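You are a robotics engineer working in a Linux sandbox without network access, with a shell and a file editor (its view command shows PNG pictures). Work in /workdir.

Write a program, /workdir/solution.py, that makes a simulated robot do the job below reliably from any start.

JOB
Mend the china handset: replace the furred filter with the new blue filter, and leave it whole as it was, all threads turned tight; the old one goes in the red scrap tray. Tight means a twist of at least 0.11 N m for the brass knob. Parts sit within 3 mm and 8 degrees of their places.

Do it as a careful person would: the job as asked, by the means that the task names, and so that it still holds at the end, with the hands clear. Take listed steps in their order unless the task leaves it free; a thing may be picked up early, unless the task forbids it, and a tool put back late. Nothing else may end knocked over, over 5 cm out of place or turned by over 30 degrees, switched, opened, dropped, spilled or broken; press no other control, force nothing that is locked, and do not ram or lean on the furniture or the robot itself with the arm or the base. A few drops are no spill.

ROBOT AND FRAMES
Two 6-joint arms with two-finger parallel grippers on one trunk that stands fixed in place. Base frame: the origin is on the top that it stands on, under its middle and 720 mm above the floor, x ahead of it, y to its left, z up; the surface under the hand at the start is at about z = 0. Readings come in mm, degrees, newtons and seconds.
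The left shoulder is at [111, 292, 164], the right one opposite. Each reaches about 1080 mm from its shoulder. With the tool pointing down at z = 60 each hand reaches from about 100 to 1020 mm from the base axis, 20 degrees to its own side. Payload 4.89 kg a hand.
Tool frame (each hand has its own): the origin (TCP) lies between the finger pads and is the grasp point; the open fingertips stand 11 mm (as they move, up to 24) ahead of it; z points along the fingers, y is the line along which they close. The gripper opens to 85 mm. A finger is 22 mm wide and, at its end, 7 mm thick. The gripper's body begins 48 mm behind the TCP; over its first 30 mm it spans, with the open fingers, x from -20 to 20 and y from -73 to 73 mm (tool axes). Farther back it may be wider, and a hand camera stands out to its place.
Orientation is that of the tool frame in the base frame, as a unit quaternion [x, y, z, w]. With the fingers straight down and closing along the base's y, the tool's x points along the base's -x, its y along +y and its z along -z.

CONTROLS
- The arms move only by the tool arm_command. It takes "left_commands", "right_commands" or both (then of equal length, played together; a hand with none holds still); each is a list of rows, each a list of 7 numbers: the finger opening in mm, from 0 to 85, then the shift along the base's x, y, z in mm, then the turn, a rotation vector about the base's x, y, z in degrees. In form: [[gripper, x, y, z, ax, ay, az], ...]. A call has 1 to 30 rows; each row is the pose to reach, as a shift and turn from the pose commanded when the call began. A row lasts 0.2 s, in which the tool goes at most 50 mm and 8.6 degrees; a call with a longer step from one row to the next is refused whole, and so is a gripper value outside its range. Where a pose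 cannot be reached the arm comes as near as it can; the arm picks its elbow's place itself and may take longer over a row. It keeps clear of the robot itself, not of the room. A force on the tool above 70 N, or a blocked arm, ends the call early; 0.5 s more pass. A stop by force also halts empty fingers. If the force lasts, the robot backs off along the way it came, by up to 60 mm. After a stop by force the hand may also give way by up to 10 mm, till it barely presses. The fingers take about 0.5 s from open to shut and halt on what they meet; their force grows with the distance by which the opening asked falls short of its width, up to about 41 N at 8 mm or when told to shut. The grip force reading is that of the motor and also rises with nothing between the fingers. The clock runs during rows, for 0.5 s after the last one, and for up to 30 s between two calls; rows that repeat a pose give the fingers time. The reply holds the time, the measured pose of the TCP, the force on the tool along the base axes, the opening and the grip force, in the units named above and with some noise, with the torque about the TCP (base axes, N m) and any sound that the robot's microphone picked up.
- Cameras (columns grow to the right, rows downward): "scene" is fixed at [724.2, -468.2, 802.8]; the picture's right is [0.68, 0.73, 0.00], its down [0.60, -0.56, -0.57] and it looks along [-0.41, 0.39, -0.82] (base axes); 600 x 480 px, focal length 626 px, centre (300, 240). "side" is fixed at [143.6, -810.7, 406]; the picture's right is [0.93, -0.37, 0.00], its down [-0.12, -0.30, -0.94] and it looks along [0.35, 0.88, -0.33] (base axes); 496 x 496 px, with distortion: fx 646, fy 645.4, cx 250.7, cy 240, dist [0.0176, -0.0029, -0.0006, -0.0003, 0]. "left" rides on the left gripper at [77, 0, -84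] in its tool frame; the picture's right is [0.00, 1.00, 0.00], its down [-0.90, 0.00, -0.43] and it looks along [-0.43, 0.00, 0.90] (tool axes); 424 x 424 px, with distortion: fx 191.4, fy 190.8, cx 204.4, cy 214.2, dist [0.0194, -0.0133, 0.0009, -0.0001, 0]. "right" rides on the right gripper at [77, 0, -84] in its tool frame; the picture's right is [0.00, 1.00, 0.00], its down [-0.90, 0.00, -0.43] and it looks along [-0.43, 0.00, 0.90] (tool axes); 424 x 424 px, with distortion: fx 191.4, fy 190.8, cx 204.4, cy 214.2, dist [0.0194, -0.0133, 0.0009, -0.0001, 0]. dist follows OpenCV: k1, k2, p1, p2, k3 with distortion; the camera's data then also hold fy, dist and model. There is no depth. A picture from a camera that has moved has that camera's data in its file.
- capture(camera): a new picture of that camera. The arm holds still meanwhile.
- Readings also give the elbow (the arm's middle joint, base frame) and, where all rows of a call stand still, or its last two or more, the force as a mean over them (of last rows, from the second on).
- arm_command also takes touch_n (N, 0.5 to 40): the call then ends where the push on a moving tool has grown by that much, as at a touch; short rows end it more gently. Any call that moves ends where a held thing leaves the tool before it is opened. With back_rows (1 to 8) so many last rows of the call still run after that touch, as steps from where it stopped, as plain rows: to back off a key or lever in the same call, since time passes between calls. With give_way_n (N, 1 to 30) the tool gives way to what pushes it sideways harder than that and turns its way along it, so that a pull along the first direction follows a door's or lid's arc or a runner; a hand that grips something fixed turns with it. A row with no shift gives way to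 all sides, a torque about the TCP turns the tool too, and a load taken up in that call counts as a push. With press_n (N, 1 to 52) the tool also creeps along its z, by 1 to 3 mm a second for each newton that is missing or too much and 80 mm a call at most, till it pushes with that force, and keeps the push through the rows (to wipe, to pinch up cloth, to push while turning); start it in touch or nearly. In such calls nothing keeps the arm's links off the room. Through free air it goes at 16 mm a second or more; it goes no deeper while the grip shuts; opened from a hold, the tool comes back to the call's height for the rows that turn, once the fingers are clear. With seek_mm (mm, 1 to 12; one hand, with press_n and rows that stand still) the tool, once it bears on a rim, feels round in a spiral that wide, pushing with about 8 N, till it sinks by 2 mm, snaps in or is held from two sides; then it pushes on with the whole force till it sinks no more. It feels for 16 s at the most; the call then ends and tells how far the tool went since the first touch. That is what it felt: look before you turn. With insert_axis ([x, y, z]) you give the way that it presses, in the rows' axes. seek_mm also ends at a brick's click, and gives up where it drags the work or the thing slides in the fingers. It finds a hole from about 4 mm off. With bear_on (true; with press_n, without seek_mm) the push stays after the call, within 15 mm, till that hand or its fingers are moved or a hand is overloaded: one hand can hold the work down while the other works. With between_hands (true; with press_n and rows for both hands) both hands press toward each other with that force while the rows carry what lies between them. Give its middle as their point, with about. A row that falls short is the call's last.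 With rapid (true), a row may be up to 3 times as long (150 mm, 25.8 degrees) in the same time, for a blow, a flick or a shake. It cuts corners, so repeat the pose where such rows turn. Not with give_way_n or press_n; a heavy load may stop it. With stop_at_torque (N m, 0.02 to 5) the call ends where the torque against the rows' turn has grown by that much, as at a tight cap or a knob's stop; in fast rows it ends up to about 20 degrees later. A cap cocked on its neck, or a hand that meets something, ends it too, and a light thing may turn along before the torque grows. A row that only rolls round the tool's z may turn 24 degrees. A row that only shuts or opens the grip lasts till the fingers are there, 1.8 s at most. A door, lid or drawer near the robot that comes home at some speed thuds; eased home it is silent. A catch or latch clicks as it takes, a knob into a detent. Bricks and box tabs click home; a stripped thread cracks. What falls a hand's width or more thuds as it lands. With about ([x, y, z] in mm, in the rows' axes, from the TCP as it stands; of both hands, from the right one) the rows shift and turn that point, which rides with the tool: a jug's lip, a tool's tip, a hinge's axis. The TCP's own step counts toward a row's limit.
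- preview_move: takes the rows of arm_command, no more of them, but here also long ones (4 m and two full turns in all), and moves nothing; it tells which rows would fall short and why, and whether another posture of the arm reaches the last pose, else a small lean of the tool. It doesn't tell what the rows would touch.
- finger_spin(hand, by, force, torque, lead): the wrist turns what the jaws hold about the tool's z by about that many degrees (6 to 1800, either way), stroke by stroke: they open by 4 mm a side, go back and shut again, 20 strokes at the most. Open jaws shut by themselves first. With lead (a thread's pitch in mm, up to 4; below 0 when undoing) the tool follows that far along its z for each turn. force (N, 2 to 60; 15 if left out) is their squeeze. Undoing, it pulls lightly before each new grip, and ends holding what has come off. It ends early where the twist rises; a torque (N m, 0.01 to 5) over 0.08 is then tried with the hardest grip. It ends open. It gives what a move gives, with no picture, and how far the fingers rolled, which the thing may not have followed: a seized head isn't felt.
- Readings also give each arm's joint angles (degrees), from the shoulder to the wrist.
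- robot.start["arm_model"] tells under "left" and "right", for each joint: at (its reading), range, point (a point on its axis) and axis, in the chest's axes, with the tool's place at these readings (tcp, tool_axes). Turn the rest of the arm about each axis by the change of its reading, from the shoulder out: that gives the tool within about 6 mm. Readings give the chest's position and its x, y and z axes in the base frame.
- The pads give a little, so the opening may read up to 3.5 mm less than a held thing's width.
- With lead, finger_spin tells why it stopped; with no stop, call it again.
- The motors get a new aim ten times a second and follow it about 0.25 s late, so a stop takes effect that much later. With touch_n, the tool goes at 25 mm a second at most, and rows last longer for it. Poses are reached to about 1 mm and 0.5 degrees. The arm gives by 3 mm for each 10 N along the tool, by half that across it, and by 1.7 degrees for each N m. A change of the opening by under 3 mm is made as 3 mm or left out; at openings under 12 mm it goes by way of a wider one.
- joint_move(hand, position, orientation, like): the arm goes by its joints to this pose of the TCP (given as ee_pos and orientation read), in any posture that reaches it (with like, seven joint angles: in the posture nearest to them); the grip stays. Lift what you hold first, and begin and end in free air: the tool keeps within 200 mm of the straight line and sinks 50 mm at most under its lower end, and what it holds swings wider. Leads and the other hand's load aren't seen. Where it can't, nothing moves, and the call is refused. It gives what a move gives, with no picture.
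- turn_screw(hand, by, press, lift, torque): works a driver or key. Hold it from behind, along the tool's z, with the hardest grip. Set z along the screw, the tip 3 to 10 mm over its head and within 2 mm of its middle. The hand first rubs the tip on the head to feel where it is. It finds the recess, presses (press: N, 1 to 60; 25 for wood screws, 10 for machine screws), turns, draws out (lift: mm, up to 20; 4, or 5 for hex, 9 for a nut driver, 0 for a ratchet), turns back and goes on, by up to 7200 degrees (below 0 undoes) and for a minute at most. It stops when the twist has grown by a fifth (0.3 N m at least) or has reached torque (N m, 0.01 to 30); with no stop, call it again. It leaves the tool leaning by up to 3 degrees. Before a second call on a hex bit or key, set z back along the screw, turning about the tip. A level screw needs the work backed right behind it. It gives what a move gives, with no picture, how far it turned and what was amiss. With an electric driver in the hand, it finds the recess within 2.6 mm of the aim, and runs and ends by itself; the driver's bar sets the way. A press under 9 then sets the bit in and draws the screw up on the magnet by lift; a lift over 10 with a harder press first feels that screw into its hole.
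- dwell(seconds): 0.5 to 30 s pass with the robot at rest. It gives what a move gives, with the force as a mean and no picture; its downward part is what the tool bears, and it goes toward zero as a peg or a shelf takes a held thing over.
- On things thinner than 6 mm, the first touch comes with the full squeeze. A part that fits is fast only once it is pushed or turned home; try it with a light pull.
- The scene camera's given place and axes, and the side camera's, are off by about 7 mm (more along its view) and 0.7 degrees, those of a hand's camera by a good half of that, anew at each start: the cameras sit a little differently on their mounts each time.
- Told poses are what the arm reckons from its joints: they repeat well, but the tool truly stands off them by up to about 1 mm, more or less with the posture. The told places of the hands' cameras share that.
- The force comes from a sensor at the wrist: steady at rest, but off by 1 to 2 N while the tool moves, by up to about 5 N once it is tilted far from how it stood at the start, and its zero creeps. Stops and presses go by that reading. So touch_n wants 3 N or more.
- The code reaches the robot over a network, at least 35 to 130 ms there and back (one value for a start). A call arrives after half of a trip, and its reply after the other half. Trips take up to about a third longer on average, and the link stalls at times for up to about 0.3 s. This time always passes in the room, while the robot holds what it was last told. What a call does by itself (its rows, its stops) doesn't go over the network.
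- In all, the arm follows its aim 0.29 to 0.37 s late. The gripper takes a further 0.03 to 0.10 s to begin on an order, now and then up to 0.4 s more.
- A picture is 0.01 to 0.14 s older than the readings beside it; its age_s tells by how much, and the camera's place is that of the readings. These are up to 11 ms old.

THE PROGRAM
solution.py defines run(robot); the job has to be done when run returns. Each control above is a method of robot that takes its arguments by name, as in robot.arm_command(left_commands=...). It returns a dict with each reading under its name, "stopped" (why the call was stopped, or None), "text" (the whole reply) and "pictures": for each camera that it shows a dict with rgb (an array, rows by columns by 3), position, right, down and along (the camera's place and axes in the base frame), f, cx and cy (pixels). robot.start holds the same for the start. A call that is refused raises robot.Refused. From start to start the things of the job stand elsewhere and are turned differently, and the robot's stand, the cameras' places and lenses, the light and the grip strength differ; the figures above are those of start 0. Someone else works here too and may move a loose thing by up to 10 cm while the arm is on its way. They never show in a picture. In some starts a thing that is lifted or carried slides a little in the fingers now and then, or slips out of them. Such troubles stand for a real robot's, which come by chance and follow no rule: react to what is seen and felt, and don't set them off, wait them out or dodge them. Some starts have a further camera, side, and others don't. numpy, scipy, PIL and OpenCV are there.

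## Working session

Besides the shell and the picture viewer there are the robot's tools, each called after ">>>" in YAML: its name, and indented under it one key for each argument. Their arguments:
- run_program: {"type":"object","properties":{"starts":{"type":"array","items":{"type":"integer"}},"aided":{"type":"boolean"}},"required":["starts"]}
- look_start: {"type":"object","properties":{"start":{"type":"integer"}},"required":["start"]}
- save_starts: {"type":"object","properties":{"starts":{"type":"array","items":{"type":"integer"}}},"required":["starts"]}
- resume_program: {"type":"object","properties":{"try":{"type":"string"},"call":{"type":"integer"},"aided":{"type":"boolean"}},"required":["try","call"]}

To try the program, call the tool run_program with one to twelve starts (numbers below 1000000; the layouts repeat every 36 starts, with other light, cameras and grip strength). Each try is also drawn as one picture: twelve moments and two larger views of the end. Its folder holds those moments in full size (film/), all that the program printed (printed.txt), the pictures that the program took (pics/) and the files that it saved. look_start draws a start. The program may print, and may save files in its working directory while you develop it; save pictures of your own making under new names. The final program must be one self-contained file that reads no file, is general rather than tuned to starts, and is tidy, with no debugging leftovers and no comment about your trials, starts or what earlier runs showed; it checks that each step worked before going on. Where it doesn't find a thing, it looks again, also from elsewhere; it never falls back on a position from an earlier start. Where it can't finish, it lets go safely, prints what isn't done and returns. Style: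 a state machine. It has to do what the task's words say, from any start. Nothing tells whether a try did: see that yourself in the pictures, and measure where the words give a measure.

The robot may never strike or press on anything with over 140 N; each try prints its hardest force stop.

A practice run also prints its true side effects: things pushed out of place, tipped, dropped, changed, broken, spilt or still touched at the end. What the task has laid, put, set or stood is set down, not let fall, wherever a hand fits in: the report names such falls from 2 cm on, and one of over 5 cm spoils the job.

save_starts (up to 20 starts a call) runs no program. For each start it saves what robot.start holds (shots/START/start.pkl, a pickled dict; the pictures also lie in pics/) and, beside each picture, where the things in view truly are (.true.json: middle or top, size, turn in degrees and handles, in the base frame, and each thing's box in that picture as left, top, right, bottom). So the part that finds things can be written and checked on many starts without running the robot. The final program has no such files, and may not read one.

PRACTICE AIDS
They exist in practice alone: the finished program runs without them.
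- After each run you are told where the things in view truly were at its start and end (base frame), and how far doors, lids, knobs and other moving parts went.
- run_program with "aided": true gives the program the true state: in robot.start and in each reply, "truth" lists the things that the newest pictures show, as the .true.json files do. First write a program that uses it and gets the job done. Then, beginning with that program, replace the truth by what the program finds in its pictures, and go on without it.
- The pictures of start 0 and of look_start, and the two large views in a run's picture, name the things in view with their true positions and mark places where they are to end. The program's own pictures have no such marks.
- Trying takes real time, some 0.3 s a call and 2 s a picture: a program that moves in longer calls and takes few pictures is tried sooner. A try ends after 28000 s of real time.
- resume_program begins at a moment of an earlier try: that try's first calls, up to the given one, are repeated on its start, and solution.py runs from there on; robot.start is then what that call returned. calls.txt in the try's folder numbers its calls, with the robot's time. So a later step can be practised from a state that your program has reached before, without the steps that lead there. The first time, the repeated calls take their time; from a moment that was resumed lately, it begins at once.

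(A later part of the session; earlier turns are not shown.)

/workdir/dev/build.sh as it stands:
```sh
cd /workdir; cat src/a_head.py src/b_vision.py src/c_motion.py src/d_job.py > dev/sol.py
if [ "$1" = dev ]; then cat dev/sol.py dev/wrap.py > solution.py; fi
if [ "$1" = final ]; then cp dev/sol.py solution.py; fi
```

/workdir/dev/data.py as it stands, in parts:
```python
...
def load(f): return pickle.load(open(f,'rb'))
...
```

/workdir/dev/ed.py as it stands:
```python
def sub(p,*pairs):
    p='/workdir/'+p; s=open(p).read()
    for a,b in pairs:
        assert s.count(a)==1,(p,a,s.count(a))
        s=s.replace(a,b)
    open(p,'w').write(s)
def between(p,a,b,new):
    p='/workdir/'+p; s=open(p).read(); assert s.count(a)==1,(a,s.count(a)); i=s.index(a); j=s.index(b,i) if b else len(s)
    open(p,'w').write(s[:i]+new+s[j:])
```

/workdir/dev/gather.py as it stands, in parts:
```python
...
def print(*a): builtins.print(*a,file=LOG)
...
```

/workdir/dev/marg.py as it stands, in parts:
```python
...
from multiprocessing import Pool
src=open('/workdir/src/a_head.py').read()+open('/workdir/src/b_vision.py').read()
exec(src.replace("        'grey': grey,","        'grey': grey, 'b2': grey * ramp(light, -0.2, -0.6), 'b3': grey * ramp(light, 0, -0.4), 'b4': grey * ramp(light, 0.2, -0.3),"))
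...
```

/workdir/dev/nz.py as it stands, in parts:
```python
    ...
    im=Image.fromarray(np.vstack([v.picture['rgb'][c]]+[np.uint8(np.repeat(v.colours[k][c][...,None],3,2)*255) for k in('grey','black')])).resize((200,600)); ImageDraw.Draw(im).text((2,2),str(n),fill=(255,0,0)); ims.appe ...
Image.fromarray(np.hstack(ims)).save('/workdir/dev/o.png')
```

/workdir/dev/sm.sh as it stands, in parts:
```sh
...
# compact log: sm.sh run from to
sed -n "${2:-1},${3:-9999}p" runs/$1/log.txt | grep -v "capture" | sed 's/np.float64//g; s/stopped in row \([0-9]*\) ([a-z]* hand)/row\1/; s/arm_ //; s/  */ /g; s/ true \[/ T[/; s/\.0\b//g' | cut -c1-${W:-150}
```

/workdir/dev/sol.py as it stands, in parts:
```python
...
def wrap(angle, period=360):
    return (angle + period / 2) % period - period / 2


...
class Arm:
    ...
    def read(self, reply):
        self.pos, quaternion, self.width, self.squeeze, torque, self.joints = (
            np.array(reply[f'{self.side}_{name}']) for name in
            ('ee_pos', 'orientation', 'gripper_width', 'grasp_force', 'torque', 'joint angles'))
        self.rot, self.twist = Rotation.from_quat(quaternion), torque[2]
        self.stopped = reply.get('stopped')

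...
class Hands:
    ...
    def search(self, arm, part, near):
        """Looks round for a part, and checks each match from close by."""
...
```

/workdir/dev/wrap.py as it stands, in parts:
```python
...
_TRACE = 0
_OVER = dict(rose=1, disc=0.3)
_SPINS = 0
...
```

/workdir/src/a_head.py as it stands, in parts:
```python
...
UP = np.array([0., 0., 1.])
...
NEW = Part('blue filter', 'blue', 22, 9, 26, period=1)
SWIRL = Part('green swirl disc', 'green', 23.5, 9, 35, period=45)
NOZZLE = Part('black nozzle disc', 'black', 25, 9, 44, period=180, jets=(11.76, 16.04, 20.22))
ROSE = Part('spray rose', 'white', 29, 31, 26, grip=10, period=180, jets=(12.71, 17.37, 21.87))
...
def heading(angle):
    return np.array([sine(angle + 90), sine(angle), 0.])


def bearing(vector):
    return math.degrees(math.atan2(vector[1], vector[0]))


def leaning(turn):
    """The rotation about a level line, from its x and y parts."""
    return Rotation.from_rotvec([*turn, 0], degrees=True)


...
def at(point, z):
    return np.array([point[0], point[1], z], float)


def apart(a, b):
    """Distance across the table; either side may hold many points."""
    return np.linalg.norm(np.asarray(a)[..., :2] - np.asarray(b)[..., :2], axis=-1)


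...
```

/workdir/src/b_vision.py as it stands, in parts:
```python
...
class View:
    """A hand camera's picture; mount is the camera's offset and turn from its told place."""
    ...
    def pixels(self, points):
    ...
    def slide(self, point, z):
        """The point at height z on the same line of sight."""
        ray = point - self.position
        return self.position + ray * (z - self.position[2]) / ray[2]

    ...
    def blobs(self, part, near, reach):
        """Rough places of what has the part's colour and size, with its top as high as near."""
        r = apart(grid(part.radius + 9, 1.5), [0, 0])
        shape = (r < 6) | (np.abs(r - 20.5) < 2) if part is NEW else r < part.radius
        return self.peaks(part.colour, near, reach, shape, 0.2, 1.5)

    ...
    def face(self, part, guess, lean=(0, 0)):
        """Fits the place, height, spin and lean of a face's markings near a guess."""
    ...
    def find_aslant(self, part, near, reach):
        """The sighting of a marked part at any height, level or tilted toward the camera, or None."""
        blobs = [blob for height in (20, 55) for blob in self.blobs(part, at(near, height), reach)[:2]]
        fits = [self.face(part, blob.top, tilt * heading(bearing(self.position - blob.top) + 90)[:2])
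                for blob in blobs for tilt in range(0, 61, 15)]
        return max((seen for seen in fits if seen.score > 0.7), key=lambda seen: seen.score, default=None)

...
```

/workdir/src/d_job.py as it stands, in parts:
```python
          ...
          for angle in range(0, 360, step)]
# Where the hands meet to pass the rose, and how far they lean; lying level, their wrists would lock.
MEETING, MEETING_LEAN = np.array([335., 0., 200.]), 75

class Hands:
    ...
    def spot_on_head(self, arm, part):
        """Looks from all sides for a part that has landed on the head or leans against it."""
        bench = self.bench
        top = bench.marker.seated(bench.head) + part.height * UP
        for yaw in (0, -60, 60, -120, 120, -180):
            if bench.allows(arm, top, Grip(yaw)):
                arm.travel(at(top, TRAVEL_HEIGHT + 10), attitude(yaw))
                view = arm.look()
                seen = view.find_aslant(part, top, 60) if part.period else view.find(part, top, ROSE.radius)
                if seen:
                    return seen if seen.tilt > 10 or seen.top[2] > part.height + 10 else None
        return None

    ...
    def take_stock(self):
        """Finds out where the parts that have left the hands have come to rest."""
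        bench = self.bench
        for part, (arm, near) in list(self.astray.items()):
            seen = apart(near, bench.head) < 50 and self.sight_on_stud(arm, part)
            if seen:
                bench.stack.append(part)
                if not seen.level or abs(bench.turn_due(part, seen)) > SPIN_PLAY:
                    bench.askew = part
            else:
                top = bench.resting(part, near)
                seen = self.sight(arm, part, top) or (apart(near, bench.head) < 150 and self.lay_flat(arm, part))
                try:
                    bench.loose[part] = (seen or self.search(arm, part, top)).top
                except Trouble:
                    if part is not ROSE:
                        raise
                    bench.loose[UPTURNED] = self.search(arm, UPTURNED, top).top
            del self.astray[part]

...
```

>>> run_program:
  starts: [390,391,392,393,394,395,396]
  aided: true

```text
start 390: the program ran to its end; ended at 882 s after 326 calls; force stops 0; side effects: none; picture: runs/038_start390/film.png
truly, at the start (base frame, mm): china handset body middle [198.0, -130.0, 33.0], turned -90.0 degrees; blue filter middle [215.0, 206.0, 9.0], turned -147.0 degrees; spray rose middle [198.0, -58.0, 42.0], turned -90.0 degrees; brass knob middle [198.0, -58.0, 64.0], turned -90.0 degrees; scrap top [220.0, -389.0, 4.0], turned -110.0 degrees; cleaning sponge middle [550.0, 30.0, 277.0]; tile sponge middle [550.0, -90.0, 277.0]; bathroom cleaner spray middle [561.0, 150.0, 374.0], turned -180.0 degrees; handset leaflet middle [484.0, -393.0, 133.0], turned -80.0 degrees; white spares tray middle [244.0, 195.0, 8.0], turned -118.0 degrees
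truly, at the end (base frame, mm): china handset body middle [198.0, -130.0, 33.0], turned -90.0 degrees; spray rose middle [198.0, -58.0, 42.0], turned 88.0 degrees; brass knob middle [197.0, -58.0, 64.0], turned -101.0 degrees; furred filter middle [242.0, -384.0, 9.0], turned -79.0 degrees; scrap top [220.0, -389.0, 4.0], turned -110.0 degrees; handset leaflet middle [484.0, -393.0, 133.0], turned -80.0 degrees; red scrap tray middle [220.0, -389.0, 8.0], turned -110.0 degrees; tile sponge middle [550.0, -90.0, 277.0]; white spares tray middle [244.0, 195.0, 8.0], turned -118.0 degrees; cleaning sponge middle [550.0, 30.0, 277.0]
strip: the spray rose has slipped out of the fingers
strip: the black nozzle disc has slipped out of the fingers
fit: the blue filter has slipped out of the fingers
The handset is mended, and the furred filter lies in the scrap tray.
calls 323 time 882.3

start 391: the program ran to its end; ended at 1645 s after 583 calls; force stops 0; side effects: none; picture: runs/038_start391/film.png
truly, at the start (base frame, mm): china handset body middle [298.0, -30.0, 33.0], turned -90.0 degrees; blue filter middle [301.0, 237.0, 9.0], turned -28.0 degrees; spray rose middle [298.0, 42.0, 42.0], turned -90.0 degrees; brass knob middle [298.0, 42.0, 64.0], turned -90.0 degrees; scrap top [313.0, -287.0, 4.0], turned -99.0 degrees; bathroom cleaner spray middle [661.0, 250.0, 374.0], turned -180.0 degrees; cleaning sponge middle [650.0, 130.0, 277.0]; bathroom cleaner trigger middle [693.0, 250.0, 437.0], turned to -0.0 degrees (shut 0.0, open 22.0); tile sponge middle [650.0, 10.0, 277.0]; glass cleaner spray middle [661.0, 380.0, 374.0], turned -180.0 degrees; glass cleaner trigger middle [693.0, 380.0, 437.0], turned to -0.0 degrees (shut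 0.0, open 22.0); handset leaflet middle [604.0, -360.0, 133.0], turned -88.0 degrees; white spares tray middle [298.0, 225.0, 8.0], turned -62.0 degrees; red scrap tray middle [313.0, -287.0, 8.0], turned -99.0 degrees
truly, at the end (base frame, mm): china handset body middle [298.0, -27.0, 33.0], turned -90.0 degrees; blue filter middle [298.0, 45.0, 31.0], turned -28.0 degrees; spray rose middle [298.0, 46.0, 42.0], turned -91.0 degrees; brass knob middle [297.0, 45.0, 64.0], turned -103.0 degrees; furred filter middle [313.0, -287.0, 9.0], turned -89.0 degrees; scrap top [313.0, -287.0, 4.0], turned -99.0 degrees; red scrap tray middle [313.0, -287.0, 8.0], turned -99.0 degrees; glass cleaner spray middle [661.0, 380.0, 374.0], turned -180.0 degrees; handset leaflet middle [604.0, -360.0, 133.0], turned -88.0 degrees; bathroom cleaner spray middle [661.0, 250.0, 374.0], turned -180.0 degrees; white spares tray middle [298.0, 225.0, 8.0], turned -62.0 degrees; glass cleaner trigger middle [693.0, 380.0, 437.0], turned to -0.0 degrees (shut 0.0, open 22.0); bathroom cleaner trigger middle [693.0, 250.0, 437.0], turned to -0.0 degrees (shut 0.0, open 22.0); cleaning sponge middle [650.0, 130.0, 277.0]
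truly, parts that move: bathroom cleaner trigger turns from 0 (shut) to 22 (open) degrees: -0 at the start, -0 to -0 on the way, -0 at the end; glass cleaner trigger turns from 0 (shut) to 22 (open) degrees: -0 at the start, -0 to -0 on the way, -0 at the end
strip: the spray rose has slipped out of the fingers
recover: the upturned spray rose was not found
recover: the upturned spray rose was not found
recover: the upturned spray rose was not found
recover: the upturned spray rose was not found
The handset is mended, and the furred filter lies in the scrap tray.
calls 582 time 1644.5

start 392: the program ran to its end; ended at 935 s after 326 calls; force stops 0; side effects: none; picture: runs/038_start392/film.png
truly, at the start (base frame, mm): china handset body middle [248.0, -80.0, 33.0], turned -90.0 degrees; blue filter middle [298.0, 264.0, 9.0], turned -64.0 degrees; spray rose middle [248.0, -8.0, 42.0], turned -90.0 degrees; brass knob middle [248.0, -8.0, 64.0], turned -90.0 degrees; scrap top [252.0, -383.0, 4.0], turned -92.0 degrees; cleaning sponge middle [600.0, 80.0, 277.0]; tile sponge middle [600.0, -40.0, 277.0]; bathroom cleaner spray middle [611.0, 200.0, 374.0], turned -180.0 degrees; glass cleaner spray middle [611.0, 330.0, 374.0], turned -180.0 degrees; handset leaflet middle [551.0, -371.0, 133.0], turned -90.0 degrees; red scrap tray middle [252.0, -383.0, 8.0], turned -92.0 degrees; white spares tray middle [304.0, 231.0, 8.0], turned -90.0 degrees
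truly, at the end (base frame, mm): china handset body middle [248.0, -78.0, 33.0], turned -90.0 degrees; blue filter middle [248.0, -7.0, 31.0], turned -71.0 degrees; spray rose middle [248.0, -5.0, 42.0], turned -90.0 degrees; brass knob middle [248.0, -6.0, 64.0], turned -100.0 degrees; furred filter middle [273.0, -378.0, 9.0], turned -78.0 degrees; scrap top [252.0, -383.0, 4.0], turned -92.0 degrees; glass cleaner spray middle [611.0, 330.0, 374.0], turned -180.0 degrees; handset leaflet middle [551.0, -371.0, 133.0], turned -90.0 degrees; red scrap tray middle [252.0, -383.0, 8.0], turned -92.0 degrees; bathroom cleaner spray middle [611.0, 200.0, 374.0], turned -180.0 degrees; white spares tray middle [304.0, 231.0, 8.0], turned -90.0 degrees; tile sponge middle [600.0, -40.0, 277.0]; cleaning sponge middle [600.0, 80.0, 277.0]
strip: the spray rose has slipped out of the fingers
The handset is mended, and the furred filter lies in the scrap tray.
calls 325 time 935.0

start 393: the program ran to its end; ended at 863 s after 276 calls; force stops 0; side effects: none; picture: runs/038_start393/film.png
truly, at the start (base frame, mm): china handset body middle [198.0, -130.0, 33.0], turned -90.0 degrees; blue filter middle [238.0, 147.0, 9.0], turned 160.0 degrees; spray rose middle [198.0, -58.0, 42.0], turned -90.0 degrees; brass knob middle [198.0, -58.0, 64.0], turned -90.0 degrees; scrap top [200.0, -398.0, 4.0], turned -87.0 degrees; tile sponge middle [550.0, -90.0, 277.0]; cleaning sponge middle [550.0, 30.0, 277.0]; bathroom cleaner spray middle [561.0, 150.0, 374.0], turned -180.0 degrees; handset leaflet middle [476.0, -417.0, 133.0], turned -99.0 degrees; glass cleaner spray middle [561.0, 280.0, 374.0], turned -180.0 degrees
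truly, at the end (base frame, mm): china handset body middle [201.0, -130.0, 33.0], turned -89.0 degrees; blue filter middle [201.0, -58.0, 31.0], turned 114.0 degrees; spray rose middle [201.0, -58.0, 41.0], turned -87.0 degrees; brass knob middle [200.0, -58.0, 64.0], turned -107.0 degrees; furred filter middle [220.0, -395.0, 9.0], turned -80.0 degrees; scrap top [200.0, -398.0, 4.0], turned -87.0 degrees; glass cleaner spray middle [561.0, 280.0, 374.0], turned -180.0 degrees; handset leaflet middle [476.0, -417.0, 133.0], turned -99.0 degrees; guest towel middle [531.0, 683.0, 341.0], its own corners [[543.0, 546.0, 218.0], [556.0, 817.0, 226.0], [522.0, 815.0, 224.0], [514.0, 550.0, 228.0]], 12% lying open; tile sponge middle [550.0, -90.0, 277.0]; red scrap tray middle [200.0, -398.0, 8.0], turned -87.0 degrees; white spares tray middle [256.0, 184.0, 8.0], turned -124.0 degrees; cleaning sponge middle [550.0, 30.0, 277.0]
strip: the spray rose has slipped out of the fingers
The handset is mended, and the furred filter lies in the scrap tray.
calls 275 time 863.2

start 394: the program ran to its end; ended at 959 s after 341 calls; force stops 0; side effects: none; picture: runs/038_start394/film.png
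truly, at the start (base frame, mm): china handset body middle [198.0, -130.0, 33.0], turned -90.0 degrees; blue filter middle [242.0, 188.0, 9.0], turned 176.0 degrees; spray rose middle [198.0, -58.0, 42.0], turned -90.0 degrees; brass knob middle [198.0, -58.0, 64.0], turned -90.0 degrees; scrap top [242.0, -436.0, 4.0], turned -120.0 degrees; cleaning sponge middle [550.0, 30.0, 277.0]; tile sponge middle [550.0, -90.0, 277.0]; bathroom cleaner spray middle [561.0, 150.0, 374.0], turned -180.0 degrees; glass cleaner spray middle [561.0, 280.0, 374.0], turned -180.0 degrees; glass cleaner trigger middle [593.0, 280.0, 437.0], turned to -0.0 degrees (shut 0.0, open 22.0); handset leaflet middle [474.0, -400.0, 133.0], turned -99.0 degrees; red scrap tray middle [242.0, -436.0, 8.0], turned -120.0 degrees
truly, at the end (base frame, mm): china handset body middle [196.0, -128.0, 33.0], turned -90.0 degrees; blue filter middle [196.0, -56.0, 31.0], turned -114.0 degrees; spray rose middle [196.0, -57.0, 42.0], turned 90.0 degrees; brass knob middle [196.0, -56.0, 64.0], turned -105.0 degrees; furred filter middle [262.0, -437.0, 9.0], turned -95.0 degrees; scrap top [242.0, -436.0, 4.0], turned -120.0 degrees; glass cleaner spray middle [561.0, 280.0, 374.0], turned -180.0 degrees; handset leaflet middle [474.0, -400.0, 133.0], turned -99.0 degrees; glass cleaner trigger middle [593.0, 280.0, 437.0], turned to -0.0 degrees (shut 0.0, open 22.0); guest towel middle [531.0, 683.0, 341.0], its own corners [[543.0, 546.0, 218.0], [556.0, 817.0, 226.0], [522.0, 815.0, 224.0], [514.0, 550.0, 228.0]], 12% lying open; red scrap tray middle [242.0, -436.0, 8.0], turned -120.0 degrees; tile sponge middle [550.0, -90.0, 277.0]; bathroom cleaner spray middle [561.0, 150.0, 374.0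], turned -180.0 degrees; white spares tray middle [250.0, 148.0, 8.0], turned -82.0 degrees; cleaning sponge middle [550.0, 30.0, 277.0]
truly, parts that move: glass cleaner trigger turns from 0 (shut) to 22 (open) degrees: -0 at the start, -0 to -0 on the way, -0 at the end
strip: the spray rose has slipped out of the fingers
strip: the green swirl disc has slipped out of the fingers
The handset is mended, and the furred filter lies in the scrap tray.
calls 339 time 958.9

start 395: the program ran to its end; ended at 820 s after 296 calls; force stops 0; side effects: none; picture: runs/038_start395/film.png
truly, at the start (base frame, mm): china handset body middle [298.0, -30.0, 33.0], turned -90.0 degrees; blue filter middle [353.0, 213.0, 9.0], turned -174.0 degrees; spray rose middle [298.0, 42.0, 42.0], turned -90.0 degrees; brass knob middle [298.0, 42.0, 64.0], turned -90.0 degrees; scrap top [356.0, -312.0, 4.0], turned -92.0 degrees; cleaning sponge middle [650.0, 130.0, 277.0]; tile sponge middle [650.0, 10.0, 277.0]; bathroom cleaner spray middle [661.0, 250.0, 374.0], turned -180.0 degrees; bathroom cleaner trigger middle [693.0, 250.0, 437.0], turned to -0.0 degrees (shut 0.0, open 22.0); glass cleaner spray middle [661.0, 380.0, 374.0], turned -180.0 degrees; handset leaflet middle [593.0, -345.0, 133.0], turned -94.0 degrees; white spares tray middle [350.0, 243.0, 8.0], turned -108.0 degrees; red scrap tray middle [356.0, -312.0, 8.0], turned -92.0 degrees
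truly, at the end (base frame, mm): china handset body middle [300.0, -30.0, 33.0], turned -88.0 degrees; blue filter middle [298.0, 42.0, 31.0], turned 161.0 degrees; spray rose middle [297.0, 42.0, 42.0], turned -87.0 degrees; brass knob middle [298.0, 42.0, 64.0], turned -102.0 degrees; furred filter middle [357.0, -311.0, 9.0], turned -89.0 degrees; scrap top [356.0, -312.0, 4.0], turned -92.0 degrees; red scrap tray middle [356.0, -312.0, 8.0], turned -92.0 degrees; handset leaflet middle [593.0, -345.0, 133.0], turned -94.0 degrees; white spares tray middle [350.0, 243.0, 8.0], turned -108.0 degrees; bathroom cleaner spray middle [661.0, 250.0, 374.0], turned -180.0 degrees; bathroom cleaner trigger middle [693.0, 250.0, 437.0], turned to -0.0 degrees (shut 0.0, open 22.0); cleaning sponge middle [650.0, 130.0, 277.0]
truly, parts that move: bathroom cleaner trigger turns from 0 (shut) to 22 (open) degrees: -0 at the start, -0 to -0 on the way, -0 at the end
strip: the spray rose has slipped out of the fingers
strip: the green swirl disc has slipped out of the fingers
The handset is mended, and the furred filter lies in the scrap tray.
calls 294 time 819.7

start 396: the program ran to its end; ended at 1181 s after 558 calls; force stops 0; side effects: none; picture: runs/038_start396/film.png
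truly, at the start (base frame, mm): china handset body middle [298.0, 70.0, 33.0], turned -90.0 degrees; blue filter middle [288.0, 397.0, 9.0], turned 180.0 degrees; spray rose middle [298.0, 142.0, 42.0], turned -90.0 degrees; brass knob middle [298.0, 142.0, 64.0], turned -90.0 degrees; scrap top [305.0, -176.0, 4.0], turned -110.0 degrees; bathroom cleaner spray middle [661.0, 350.0, 374.0], turned -180.0 degrees; tile sponge middle [650.0, 110.0, 277.0]; glass cleaner spray middle [661.0, 480.0, 374.0], turned -180.0 degrees; cleaning sponge middle [650.0, 230.0, 277.0]; bathroom cleaner trigger middle [693.0, 350.0, 437.0], turned to -0.0 degrees (shut 0.0, open 22.0); handset leaflet middle [622.0, -180.0, 133.0], turned -90.0 degrees; glass cleaner trigger middle [693.0, 480.0, 437.0], turned to -0.0 degrees (shut 0.0, open 22.0); white spares tray middle [303.0, 352.0, 8.0], turned -95.0 degrees; red scrap tray middle [305.0, -176.0, 8.0], turned -110.0 degrees
truly, at the end (base frame, mm): china handset body middle [298.0, 70.0, 33.0], turned -90.0 degrees; blue filter middle [288.0, 397.0, 9.0], turned 180.0 degrees; green swirl disc middle [298.0, 141.0, 40.0], turned -85.0 degrees; black nozzle disc middle [298.0, 141.0, 49.0], turned -83.0 degrees; spray rose middle [45.0, 118.0, 29.0], turned -167.0 degrees; brass knob middle [214.0, 178.0, 7.0], turned -83.0 degrees; furred filter middle [298.0, 142.0, 31.0], turned -90.0 degrees; scrap top [305.0, -176.0, 4.0], turned -110.0 degrees; white spares tray middle [303.0, 352.0, 8.0], turned -95.0 degrees; red scrap tray middle [305.0, -176.0, 8.0], turned -110.0 degrees; handset leaflet middle [622.0, -180.0, 133.0], turned -90.0 degrees; cleaning sponge middle [650.0, 230.0, 277.0]; tile sponge middle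 [650.0, 110.0, 277.0]; bathroom cleaner spray middle [661.0, 350.0, 374.0], turned -180.0 degrees
truly, parts that move: bathroom cleaner trigger turns from 0 (shut) to 22 (open) degrees: -0 at the start, -0 to -0 on the way, -0 at the end; glass cleaner trigger turns from 0 (shut) to 22 (open) degrees: -0 at the start, -0 to -0 on the way, -0 at the end
strip: the spray rose has slipped out of the fingers
recover: the upturned spray rose was not found
recover: the upturned spray rose was not found
recover: the upturned spray rose was not found
recover: the upturned spray rose was not found
recover: the upturned spray rose was not found
recover: the upturned spray rose was not found
Not done: scrapping the furred filter, fitting the blue filter, fitting the spray rose, fitting the brass knob, tightening the knob, the last check
calls 557 time 1181.2
```

```bash
cd /workdir && cp dev/final_b.py solution.py; grep -c "^\* hand_over" runs/038_*/log.txt | tr '\n' ' '; echo; grep -E "upturned|TROUBLE|hand_over|turn_over" runs/038_start391/log.txt | sed 's/np.float64//g; s/upturned spray rose/UP/; s/  */ /g' | cut -c1-130 | awk 'NR<=12'; echo ...; grep -E "upturned|TROUBLE|hand_over|turn_over" runs/038_start391/log.txt | sed 's/np.float64//g; s/upturned spray rose/UP/; s/  */ /g' | cut -c1-130 | tail -12
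```

```text
runs/038_start390/log.txt:0 runs/038_start391/log.txt:0 runs/038_start392/log.txt:1 runs/038_start393/log.txt:0 runs/038_start394/log.txt:1 runs/038_start395/log.txt:0 runs/038_start396/log.txt:0 
!!! TROUBLE the spray rose has slipped out of the fingers
!!! TROUBLE the spray rose was not found
* search left UP [298.0 45.9 31.0]
 measure UP [278.4 170.1 35.0] -> None true [297.0 56.0 57.0] yaw -91.0 tilt 41
 measure UP [292.0 -101.1 31.0] -> None true [297.0 56.0 57.0] yaw -91.0 tilt 41
 measure UP [292.0 -84.6 31.0] -> None true [297.0 56.0 57.0] yaw -91.0 tilt 41
 measure UP [292.0 -54.6 31.0] -> None true [297.0 56.0 57.0] yaw -91.0 tilt 41
 measure UP [238.2 245.6 35.0] -> None true [297.0 56.0 57.0] yaw -91.0 tilt 41
 measure UP [297.4 276.7 35.0] -> None true [297.0 56.0 57.0] yaw -91.0 tilt 41
 measure UP [236.7 243.1 35.0] -> None true [297.0 56.0 57.0] yaw -91.0 tilt 41
 measure UP [337.4 200.2 35.0] -> None true [297.0 56.0 57.0] yaw -91.0 tilt 41
 measure UP [239.1 245.3 35.0] -> None true [297.0 56.0 57.0] yaw -91.0 tilt 41
...
 measure UP [238.2 244.6 35.0] -> None true [297.0 56.0 57.0] yaw -91.0 tilt 41
 measure UP [236.1 242.9 35.0] -> None true [297.0 56.0 57.0] yaw -91.0 tilt 41
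!!! TROUBLE the UP was not found
!!! TROUBLE the spray rose was not found
* search left UP [298.0 45.9 31.0]
 measure UP [279.9 168.6 35.0] -> None true [297.0 56.0 57.0] yaw -91.0 tilt 41
 measure UP [293.5 -102.6 31.0] -> None true [297.0 56.0 57.0] yaw -91.0 tilt 41
 measure UP [239.7 247.1 35.0] -> None true [297.0 56.0 57.0] yaw -91.0 tilt 41
 measure UP [298.9 276.7 35.0] -> None true [297.0 56.0 57.0] yaw -91.0 tilt 41
 measure UP [238.2 244.6 35.0] -> None true [297.0 56.0 57.0] yaw -91.0 tilt 41
 measure UP [337.0 199.8 35.0] -> None true [297.0 56.0 57.0] yaw -91.0 tilt 41
!!! TROUBLE the UP was not found
```

```bash
cd /workdir && grep -E "aslant|lay_flat|TROUBLE the UP|grasp left spray" runs/038_start391/log.txt | sed 's/np.float64//g; s/  */ /g' | cut -c1-130 | awk 'NR<=10'; echo ...; grep -E "aslant|lay_flat|grasp left spray" runs/038_start391/log.txt | sed 's/np.float64//g; s/  */ /g' | cut -c1-130 | tail -8; grep "= mount" runs/038_start391/log.txt; n=$(grep -n "lay_flat left spray" runs/038_start391/log.txt | head -1 | cut -d: -f1); sed -n "$n,$((n+24))p" runs/038_start391/log.txt | grep -o "#[0-9]* capture" | tr '\n' ' '
```

```text
* grasp left spray rose [297.4 42.3 57.0]
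* lay_flat left spray rose
 aslant spray rose [297.4 42.3 84.0] -> None true [297.0 56.0 57.0] tilt 41
 aslant spray rose [297.4 42.3 84.0] -> None true [297.0 56.0 57.0] tilt 41
 aslant spray rose [297.4 42.3 84.0] -> None true [297.0 56.0 57.0] tilt 41
 aslant spray rose [297.4 42.3 84.0] -> None true [297.0 56.0 57.0] tilt 41
 aslant spray rose [297.4 42.3 84.0] -> None true [297.0 56.0 57.0] tilt 41
 aslant spray rose [297.4 42.3 84.0] -> None true [297.0 56.0 57.0] tilt 41
 = lay_flat False
* lay_flat left spray rose
...
* lay_flat left spray rose
 aslant spray rose [297.4 42.3 84.0] -> None true [297.0 56.0 57.0] tilt 41
 aslant spray rose [297.4 42.3 84.0] -> None true [297.0 56.0 57.0] tilt 41
 aslant spray rose [297.4 42.3 84.0] -> None true [297.0 56.0 57.0] tilt 41
 aslant spray rose [297.4 42.3 84.0] -> [297.4 55.9 56.8] s0.96 tilt 41 to 89 true [297.0 56.0 57.0] tilt 41
* grasp left spray rose [297.4 55.9 72.3] Grip(yaw=-91.19493067135323, lean=0.0, offset=0.0, gap=3)
 = lay_flat True
* grasp left spray rose [391.8 74.2 31.0] Grip(yaw=0, lean=0, offset=(0.0), gap=6.5)
   = mount [-0.48 -0.50 1.04 0.07 -0.35 -0.14] [298.4 41.8 0.0]
   = mount [0.09 2.47 -8.54 -0.18 -0.29 -0.16] [298.1 42.0 0.0]
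#84 capture #86 capture #88 capture #91 capture #94 capture #97 capture 
```

```bash
cd /workdir && cat > dev/asl.py <<'EOF'
import sys,pickle,numpy as np
from PIL import Image,ImageDraw
exec(open('/workdir/src/a_head.py').read()+open('/workdir/src/b_vision.py').read())
ims=[]; near=np.array([297.4,42.3,84]); true=np.array([297.4,66,68.5])
for n in (84,86,91,97):
    v=View(pickle.load(open(f'/workdir/runs/038_start391/p{n:03d}_left.pkl','rb'))['pic'],np.array([0.09,2.47,-8.54,-0.18,-0.29,-0.16]))
    print(n,'cam bearing',round(bearing(v.position-true)),'fit from truth',round(v.face(ROSE,true,41*heading(180)[:2]).score,2))
    for h in (20,55):
        for b in v.blobs(ROSE,at(near,h),60)[:2]:
            print('   ',h,np.round(b.top),round(b.score,2),'off ray',round(float(apart(v.slide(b.top,68.5),true)),1),[round(v.face(ROSE,b.top,t*heading(bearing(v.position-b.top)+90)[:2]).score,2) for t in range(0,61,15)])
    y,x=v.pixels(true).astype(int); c=np.s_[y-70:y+70,x-70:x+70]
    im=Image.fromarray(np.vstack([v.picture['rgb'][c],np.uint8(np.repeat(v.colours['white'][c][...,None],3,2)*255)])).resize((210,420)); ImageDraw.Draw(im).text((2,2),str(n),fill=(255,0,0)); ims.append(np.array(im))
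Image.fromarray(np.hstack(ims)).save('/workdir/dev/o.png')
EOF
python3 dev/asl.py
```

```text
84 cam bearing -164 fit from truth 0.9
    20 [321.  44.  20.] 0.46 off ray 22.4 [np.float64(0.17), np.float64(0.16), np.float64(0.19), np.float64(0.19), np.float64(0.19)]
    20 [335.  60.  20.] 0.45 off ray 12.7 [np.float64(0.16), np.float64(0.18), np.float64(0.15), np.float64(0.17), np.float64(0.2)]
    55 [305.  56.  55.] 0.67 off ray 11.3 [np.float64(0.19), np.float64(0.2), np.float64(0.17), np.float64(0.18), np.float64(0.18)]
86 cam bearing 131 fit from truth 0.97
    20 [299.  53.  20.] 0.44 off ray 9.0 [np.float64(0.22), np.float64(0.17), np.float64(0.18), np.float64(0.24), np.float64(0.28)]
    20 [323.  36.  20.] 0.43 off ray 13.9 [np.float64(0.18), np.float64(0.16), np.float64(0.18), np.float64(0.27), np.float64(0.15)]
    55 [302.  56.  55.] 0.68 off ray 5.4 [np.float64(0.45), np.float64(0.48), np.float64(0.47), np.float64(0.41), np.float64(0.29)]
91 cam bearing 48 fit from truth 0.97
    20 [270.  36.  20.] 0.44 off ray 14.3 [np.float64(0.17), np.float64(0.17), np.float64(0.17), np.float64(0.16), np.float64(0.21)]
    20 [293.  54.  20.] 0.42 off ray 7.6 [np.float64(0.31), np.float64(0.3), np.float64(0.34), np.float64(0.31), np.float64(0.29)]
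    55 [290.  54.  55.] 0.66 off ray 7.5 [np.float64(0.45), np.float64(0.46), np.float64(0.41), np.float64(0.39), np.float64(0.3)]
97 cam bearing -17 fit from truth 0.91
    20 [258.  62.  20.] 0.46 off ray 12.8 [np.float64(0.27), np.float64(0.24), np.float64(0.25), np.float64(0.25), np.float64(0.25)]
    20 [273.  44.  20.] 0.44 off ray 22.9 [np.float64(0.23), np.float64(0.23), np.float64(0.26), np.float64(0.26), np.float64(0.25)]
    55 [290.  59.  55.] 0.62 off ray 8.7 [np.float64(0.17), np.float64(0.2), np.float64(0.19), np.float64(0.17), np.float64(0.21)]
```

View /workdir/dev/o.png

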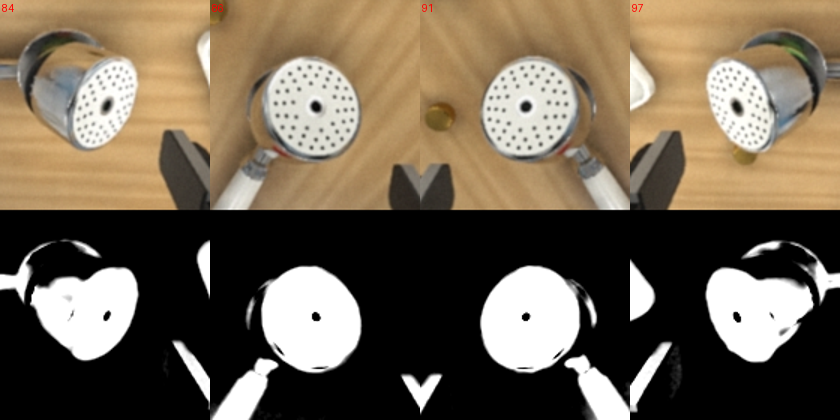

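```bash
cd /workdir/dev && python3 - <<'EOF'
from ed import *
sub('src/b_vision.py', ("""        blobs = [blob for height in (20, 55) for blob in self.blobs(part, at(near, height), reach)[:2]]
        fits = [self.face(part, blob.top, tilt * heading(bearing(self.position - blob.top) + 90)[:2])
                for blob in blobs for tilt in range(0, 61, 15)]
""", """        blobs = [blob for height in (20, 45, 70) for blob in self.blobs(part, at(near, height), reach)[:2]]
        leans = [(0, 0), (15, 0), (30, 0), (45, 0), (60, 0), (25, -35), (25, 35), (45, -30), (45, 30)]
        fits = [self.face(part, blob.top, tilt * heading(bearing(self.position - blob.top) + aside + 90)[:2])
                for blob in blobs for tilt, aside in leans]
"""))
EOF
cd .. && cat > dev/asl2.py <<'EOF'
import sys,glob,pickle,re,os,time,numpy as np
from multiprocessing import Pool
exec(open('/workdir/src/a_head.py').read()+open('/workdir/src/b_vision.py').read())
P={p.name:p for p in (NEW,SWIRL,NOZZLE,ROSE)}
def cases(d):
    mounts=[]; rounds=0; seen=set()
    for l in open(d+'/log.txt'):
        if '= mount' in l: mounts.append(np.array(re.findall(r'\[(.*?)\]',l)[0].split(),float))
        m=re.search(r'#(\d+) capture (\w+)',l)
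        if m: n,cam=int(m[1]),m[2]
        if '* lay_flat' in l: fresh=l not in seen; seen.add(l)
        m=re.search(r'aslant (.*?) \[(.*?)\] -> (\S+).*true \[(.*?)\] tilt (\d+)',l)
        if m and fresh and len(mounts)>1 and (10<int(m[5])<80 or (int(m[5])>80 and n%3==0)): yield d,n,cam,mounts[-1],m[1],np.array(m[2].split(),float),m[3]!='None',np.array(m[4].split(),float),int(m[5])
def one(c):
    d,n,cam,mount,name,near,old,true,tilt=c; part=P[name]; t=time.process_time()
    s=View(pickle.load(open(f'{d}/p{n:03d}_{cam}.pkl','rb'))['pic'],mount).find_aslant(part,near,60)
    return d[-12:],name.split()[0],tilt,old,s and f"{np.linalg.norm(s.top-leaning(s.lean).apply(UP)*part.height/2-true):.0f}mm/t{s.tilt:.0f}/{s.score:.2f}",time.process_time()-t
if __name__=='__main__':
    C=[c for d in sorted(glob.glob('/workdir/runs/*')) if os.path.exists(d+'/log.txt') for c in cases(d)]
    with Pool(2) as p: R=p.map(one,C)
    from itertools import groupby
    for k,g in groupby(R,lambda r:r[:3]): print(*k,' '.join(f"{'Y' if r[3] else 'n'}>{r[4] or '-'}" for r in g))
    print(max(r[5] for r in R))
EOF
time OMP_NUM_THREADS=1 timeout 560 python3 dev/asl2.py
```

```text
real	9m20.013s
user	0m0.482s
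sys	0m0.086s
```

```bash
cd /workdir && pkill -f asl2.py; OMP_NUM_THREADS=1 timeout 200 python3 - <<'EOF'
import sys; sys.argv=['x']
src=open('/workdir/dev/asl2.py').read().split("if __name__")[0]
exec(src)
C=[c for d in sorted(glob.glob('/workdir/runs/*')) if os.path.exists(d+'/log.txt') for c in cases(d)]
from collections import Counter
print(len(C),Counter((c[0][-12:],c[4].split()[0],c[8]) for c in C))
for c in [c for c in C if '391' in c[0]][1:3]: print(one(c))
EOF
```

```text
74 Counter({('038_start391', 'spray', 41): 6, ('038_start393', 'spray', 41): 5, ('027_start360', 'spray', 180): 4, ('028_start368', 'green', 90): 4, ('035_start360', 'spray', 180): 4, ('035_start361', 'spray', 29): 4, ('037_start365', 'spray', 34): 4, ('038_start396', 'spray', 90): 4, ('028_start368', 'black', 24): 3, ('027_start363', 'spray', 180): 2, ('028_start367', 'blue', 180): 2, ('028_start369', 'blue', 139): 2, ('028_start370', 'green', 180): 2, ('028_start371', 'green', 180): 2, ('028_start371', 'spray', 180): 2, ('037_start363', 'spray', 180): 2, ('037_start384', 'spray', 180): 2, ('037_start389', 'spray', 90): 2, ('037_start390', 'spray', 33): 2, ('038_start390', 'spray', 35): 2, ('038_start390', 'blue', 164): 2, ('038_start394', 'spray', 180): 2, ('027_start360', 'black', 180): 1, ('027_start361', 'spray', 180): 1, ('027_start362', 'spray', 163): 1, ('027_start364', 'spray', 35): 1, ('027_start365', 'spray', 180): 1, ('028_start366', 'black', 158): 1, ('028_start370', 'spray', 90): 1, ('038_start392', 'spray', 180): 1, ('038_start394', 'green', 180): 1, ('038_start395', 'green', 168): 1})
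('038_start391', 'spray', 41, False, '0mm/t41/0.97', 34.399592977)
('038_start391', 'spray', 41, False, None, 36.73543434700001)
```

```bash
cd /workdir && cat > dev/asl3.py <<'EOF'
exec(open('/workdir/dev/asl2.py').read().split("if __name__")[0])
def one(c):
    d,n,cam,mount,name,near,old,true,tilt=c; part=P[name]; t=time.process_time()
    v=View(pickle.load(open(f'{d}/p{n:03d}_{cam}.pkl','rb'))['pic'],mount)
    blobs=[b for h in (20,60) for b in v.blobs(part,at(near,h),60)[:2]]
    fits=[v.face(part,b.top,t_*heading(bearing(v.position-b.top)+90)[:2]) for b in blobs for t_ in range(0,61,15)]
    best=max(fits,key=lambda s:s.score,default=None)
    if not best: return d[-12:],name.split()[0],tilt,old,'none',0
    first=best.score
    out=max([best]+[v.face(part,best.top,best.lean+20*heading(a)[:2]) for a in range(0,360,60)],key=lambda s:s.score)
    err=np.linalg.norm(out.top-leaning(out.lean).apply(UP)*part.height/2-true)
    return d[-12:],name.split()[0],tilt,old,f'{first:.2f}>{out.score:.2f}'+(f'({err:.0f})' if out.score>0.7 else ''),time.process_time()-t
if __name__=='__main__':
    C=[c for d in sorted(glob.glob('/workdir/runs/*')) if os.path.exists(d+'/log.txt') for c in cases(d) if c[8]<80 or c[0][-3:] in ('389','363')]
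    with Pool(2) as p: R=p.map(one,C,1)
    from itertools import groupby
    for k,g in groupby(R,lambda r:r[:3]): print(*k,'  '.join(f"{'Y' if r[3] else 'n'} {r[4]}" for r in g))
    print(max(r[5] for r in R))
EOF
time OMP_NUM_THREADS=1 timeout 560 python3 dev/asl3.py
```

```text
027_start363 spray 180 n 0.36>0.36  n none
027_start364 spray 35 Y 0.93>0.94(1)
028_start368 black 24 n 0.53>0.97(1)  n 0.53>0.96(1)  Y 0.98>0.98(1)
035_start361 spray 29 n 0.24>0.26  n 0.44>0.50  n 0.26>0.26  Y 0.92>0.92(1)
037_start363 spray 180 n 0.39>0.39  n none
037_start365 spray 34 n 0.21>0.24  n 0.32>0.95(1)  n 0.21>0.21  Y 0.95>0.96(1)
037_start389 spray 90 n 0.51>0.51  n none
037_start390 spray 33 n 0.27>0.41  Y 0.98>0.98(1)
038_start390 spray 35 n 0.19>0.36  Y 0.97>0.98(1)
038_start391 spray 41 n 0.20>0.20  n 0.48>0.48  n 0.21>0.24  n 0.45>0.46  n 0.20>0.23  n 0.27>0.38
038_start393 spray 41 n 0.24>0.26  n 0.19>0.19  n 0.22>0.24  n 0.24>0.25  Y 0.97>0.98(1)
21.422685758999997
real	4m43.229s
user	9m15.090s
sys	0m0.378s
```

```bash
cd /workdir/dev && python3 - <<'EOF'
from ed import *
between('src/b_vision.py', "        blobs = [blob for height in (20, 45, 70)", "        return max((seen for seen in fits", """        blobs = [blob for height in (20, 55) for blob in self.blobs(part, at(near, height), reach)[:2]]
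        fits = [self.face(part, blob.top, tilt * heading(bearing(self.position - blob.top) + 90)[:2])
                for blob in blobs for tilt in range(0, 61, 15)]
""")
sub('src/d_job.py', ("for yaw in (0, -60, 60, -120, 120, -180):", "for yaw in (*range(0, -181, -30), *range(30, 151, 30)):"),
  ("""                try:
                    bench.loose[part] = (seen or self.search(arm, part, top)).top
                except Trouble:
                    if part is not ROSE:
                        raise
""", """                try:
                    bench.loose[part] = (seen or self.search(arm, part, top)).top
                except Trouble:
                    if part is not ROSE:    # only the rose looks different from below
                        raise
"""),
  ("""# Where the hands meet to pass the rose, and how far they lean; lying level, their wrists would lock.
""", """# Where the hands meet to pass the rose, and how far they lean; level, their wrists would be singular.
"""))
sub('dev/wrap.py', ("_OVER = dict(rose=1, disc=0.3)", "_OVER = dict(rose=1, disc=0.3, knob=0.5)"))
EOF
cd .. && diff dev/keep_b/b_vision.py src/b_vision.py; sh dev/build.sh dev
```

```text
34c34
<         'black': grey * ramp(light, -0.5, -0.9),
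---
>         'black': grey * ramp(light, -0.2, -0.6),
188,189c188,190
<             seen = self.cylinder(part.colour, guess, part.radius, part.height)
<             seen = self.cylinder(part.colour, seen.top, part.radius, part.height)
---
>             wall = 0 if part is UPTURNED else part.height     # a chrome wall only mirrors the table
>             seen = self.cylinder(part.colour, guess, part.radius, wall)
>             seen = self.cylinder(part.colour, seen.top, part.radius, wall)
```

>>> run_program:
  starts: [391,397,398]
  aided: true

```text
start 391: the program ran to its end; ended at 780 s after 260 calls; force stops 0; side effects: none; picture: runs/039_start391/film.png
truly, at the start (base frame, mm): china handset body middle [298.0, -30.0, 33.0], turned -90.0 degrees; blue filter middle [301.0, 237.0, 9.0], turned -28.0 degrees; spray rose middle [298.0, 42.0, 42.0], turned -90.0 degrees; brass knob middle [298.0, 42.0, 64.0], turned -90.0 degrees; scrap top [313.0, -287.0, 4.0], turned -99.0 degrees; bathroom cleaner spray middle [661.0, 250.0, 374.0], turned -180.0 degrees; cleaning sponge middle [650.0, 130.0, 277.0]; bathroom cleaner trigger middle [693.0, 250.0, 437.0], turned to -0.0 degrees (shut 0.0, open 22.0); tile sponge middle [650.0, 10.0, 277.0]; glass cleaner spray middle [661.0, 380.0, 374.0], turned -180.0 degrees; glass cleaner trigger middle [693.0, 380.0, 437.0], turned to -0.0 degrees (shut 0.0, open 22.0); handset leaflet middle [604.0, -360.0, 133.0], turned -88.0 degrees; white spares tray middle [298.0, 225.0, 8.0], turned -62.0 degrees; red scrap tray middle [313.0, -287.0, 8.0], turned -99.0 degrees
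truly, at the end (base frame, mm): china handset body middle [297.0, -30.0, 33.0], turned -90.0 degrees; blue filter middle [297.0, 42.0, 31.0], turned -28.0 degrees; spray rose middle [297.0, 41.0, 42.0], turned 90.0 degrees; brass knob middle [297.0, 42.0, 64.0], turned -107.0 degrees; furred filter middle [313.0, -286.0, 9.0], turned -90.0 degrees; scrap top [313.0, -287.0, 4.0], turned -99.0 degrees; red scrap tray middle [313.0, -287.0, 8.0], turned -99.0 degrees; glass cleaner spray middle [661.0, 380.0, 374.0], turned -180.0 degrees; handset leaflet middle [604.0, -360.0, 133.0], turned -88.0 degrees; bathroom cleaner spray middle [661.0, 250.0, 374.0], turned -180.0 degrees; white spares tray middle [298.0, 225.0, 8.0], turned -62.0 degrees; glass cleaner trigger middle [693.0, 380.0, 437.0], turned to -0.0 degrees (shut 0.0, open 22.0); bathroom cleaner trigger middle [693.0, 250.0, 437.0], turned to -0.0 degrees (shut 0.0, open 22.0); cleaning sponge middle [650.0, 130.0, 277.0]
truly, parts that move: bathroom cleaner trigger turns from 0 (shut) to 22 (open) degrees: -0 at the start, -0 to -0 on the way, -0 at the end; glass cleaner trigger turns from 0 (shut) to 22 (open) degrees: -0 at the start, -0 to -0 on the way, -0 at the end
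strip: the spray rose has slipped out of the fingers
The handset is mended, and the furred filter lies in the scrap tray.
calls 259 time 779.8

start 397: the program ran to its end; ended at 970 s after 367 calls; force stops 0; side effects: none; picture: runs/039_start397/film.png
truly, at the start (base frame, mm): china handset body middle [298.0, -30.0, 33.0], turned -90.0 degrees; blue filter middle [345.0, 311.0, 9.0], turned 169.0 degrees; spray rose middle [298.0, 42.0, 42.0], turned -90.0 degrees; brass knob middle [298.0, 42.0, 64.0], turned -90.0 degrees; scrap top [332.0, -274.0, 4.0], turned -94.0 degrees; cleaning sponge middle [650.0, 130.0, 277.0]; tile sponge middle [650.0, 10.0, 277.0]; bathroom cleaner spray middle [661.0, 250.0, 374.0], turned -180.0 degrees; bathroom cleaner trigger middle [693.0, 250.0, 437.0], turned to -0.0 degrees (shut 0.0, open 22.0); handset leaflet middle [602.0, -348.0, 133.0], turned -88.0 degrees; glass cleaner spray middle [661.0, 380.0, 374.0], turned -180.0 degrees; glass cleaner trigger middle [693.0, 380.0, 437.0], turned to -0.0 degrees (shut 0.0, open 22.0); red scrap tray middle [332.0, -274.0, 8.0], turned -94.0 degrees; white spares tray middle [355.0, 273.0, 8.0], turned -99.0 degrees
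truly, at the end (base frame, mm): china handset body middle [299.0, -29.0, 33.0], turned -90.0 degrees; blue filter middle [299.0, 42.0, 31.0], turned 89.0 degrees; spray rose middle [299.0, 43.0, 42.0], turned -91.0 degrees; brass knob middle [299.0, 43.0, 64.0], turned -104.0 degrees; furred filter middle [333.0, -274.0, 9.0], turned -89.0 degrees; scrap top [332.0, -274.0, 4.0], turned -94.0 degrees; red scrap tray middle [332.0, -274.0, 8.0], turned -94.0 degrees; glass cleaner spray middle [661.0, 380.0, 374.0], turned -180.0 degrees; white spares tray middle [355.0, 273.0, 8.0], turned -99.0 degrees; handset leaflet middle [602.0, -348.0, 133.0], turned -88.0 degrees; bathroom cleaner spray middle [661.0, 250.0, 374.0], turned -180.0 degrees; glass cleaner trigger middle [693.0, 380.0, 437.0], turned to -0.0 degrees (shut 0.0, open 22.0); bathroom cleaner trigger middle [693.0, 250.0, 437.0], turned to -0.0 degrees (shut 0.0, open 22.0); cleaning sponge middle [650.0, 130.0, 277.0]
truly, parts that move: bathroom cleaner trigger turns from 0 (shut) to 22 (open) degrees: -0 at the start, -0 to -0 on the way, -0 at the end; glass cleaner trigger turns from 0 (shut) to 22 (open) degrees: -0 at the start, -0 to -0 on the way, -0 at the end
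strip: the spray rose has slipped out of the fingers
strip: the black nozzle disc has slipped out of the fingers
strip: the green swirl disc has slipped out of the fingers
The handset is mended, and the furred filter lies in the scrap tray.
calls 364 time 970.0

start 398: the program ran to its end; ended at 1469 s after 590 calls; force stops 0; side effects: none; picture: runs/039_start398/film.png
truly, at the start (base frame, mm): china handset body middle [248.0, -80.0, 33.0], turned -90.0 degrees; blue filter middle [234.0, 224.0, 9.0], turned 36.0 degrees; spray rose middle [248.0, -8.0, 42.0], turned -90.0 degrees; brass knob middle [248.0, -8.0, 64.0], turned -90.0 degrees; scrap top [236.0, -361.0, 4.0], turned -81.0 degrees; tile sponge middle [600.0, -40.0, 277.0]; cleaning sponge middle [600.0, 80.0, 277.0]; handset leaflet middle [527.0, -405.0, 133.0], turned -79.0 degrees; bathroom cleaner spray middle [611.0, 200.0, 374.0], turned -180.0 degrees; bathroom cleaner trigger middle [643.0, 200.0, 437.0], turned to -0.0 degrees (shut 0.0, open 22.0); glass cleaner spray middle [611.0, 330.0, 374.0], turned -180.0 degrees; red scrap tray middle [236.0, -361.0, 8.0], turned -81.0 degrees; white spares tray middle [250.0, 183.0, 8.0], turned -83.0 degrees
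truly, at the end (base frame, mm): china handset body middle [249.0, -80.0, 33.0], turned -90.0 degrees; blue filter middle [234.0, 226.0, 9.0], turned 35.0 degrees; green swirl disc middle [249.0, -8.0, 40.0], turned -90.0 degrees; black nozzle disc middle [249.0, -8.0, 49.0], turned -89.0 degrees; spray rose middle [220.0, 84.0, 30.0], turned 147.0 degrees; brass knob middle [218.0, 71.0, 7.0], turned -88.0 degrees; furred filter middle [249.0, -8.0, 31.0], turned -90.0 degrees; scrap top [236.0, -361.0, 4.0], turned -81.0 degrees; white spares tray middle [250.0, 184.0, 8.0], turned -83.0 degrees; handset leaflet middle [527.0, -405.0, 133.0], turned -79.0 degrees; red scrap tray middle [236.0, -361.0, 8.0], turned -81.0 degrees; cleaning sponge middle [600.0, 80.0, 277.0]; tile sponge middle [600.0, -40.0, 277.0]; bathroom cleaner spray middle [611.0, 200.0, 374.0], turned -180.0 degrees
truly, parts that move: bathroom cleaner trigger turns from 0 (shut) to 22 (open) degrees: -0 at the start, -0 to -0 on the way, -0 at the end
strip: the spray rose has slipped out of the fingers
recover: the upturned spray rose was not found
recover: the upturned spray rose was not found
recover: the upturned spray rose was not found
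recover: the upturned spray rose was not found
recover: the upturned spray rose was not found
recover: the upturned spray rose was not found
Not done: scrapping the furred filter, fitting the blue filter, fitting the spray rose, fitting the brass knob, tightening the knob, the last check
calls 589 time 1469.2
```

```bash
cd /workdir && sed -i 's/^_OVER = dict.*/_OVER = None/' dev/wrap.py && sh dev/build.sh final && cp solution.py dev/final_c.py && mkdir -p dev/keep_c && cp src/*.py dev/keep_c/ && wc -l solution.py && md5sum solution.py && python3 -m py_compile solution.py && (python3 -m pyflakes solution.py 2>/dev/null; awk 'length>120' solution.py | wc -l; grep -n -i -E "open\(|pickle|truth|debug|trial |start [0-9]" solution.py)
```

```text
1194 solution.py
d1496b580afa72cb188a84faf0cf649d  solution.py
0
```

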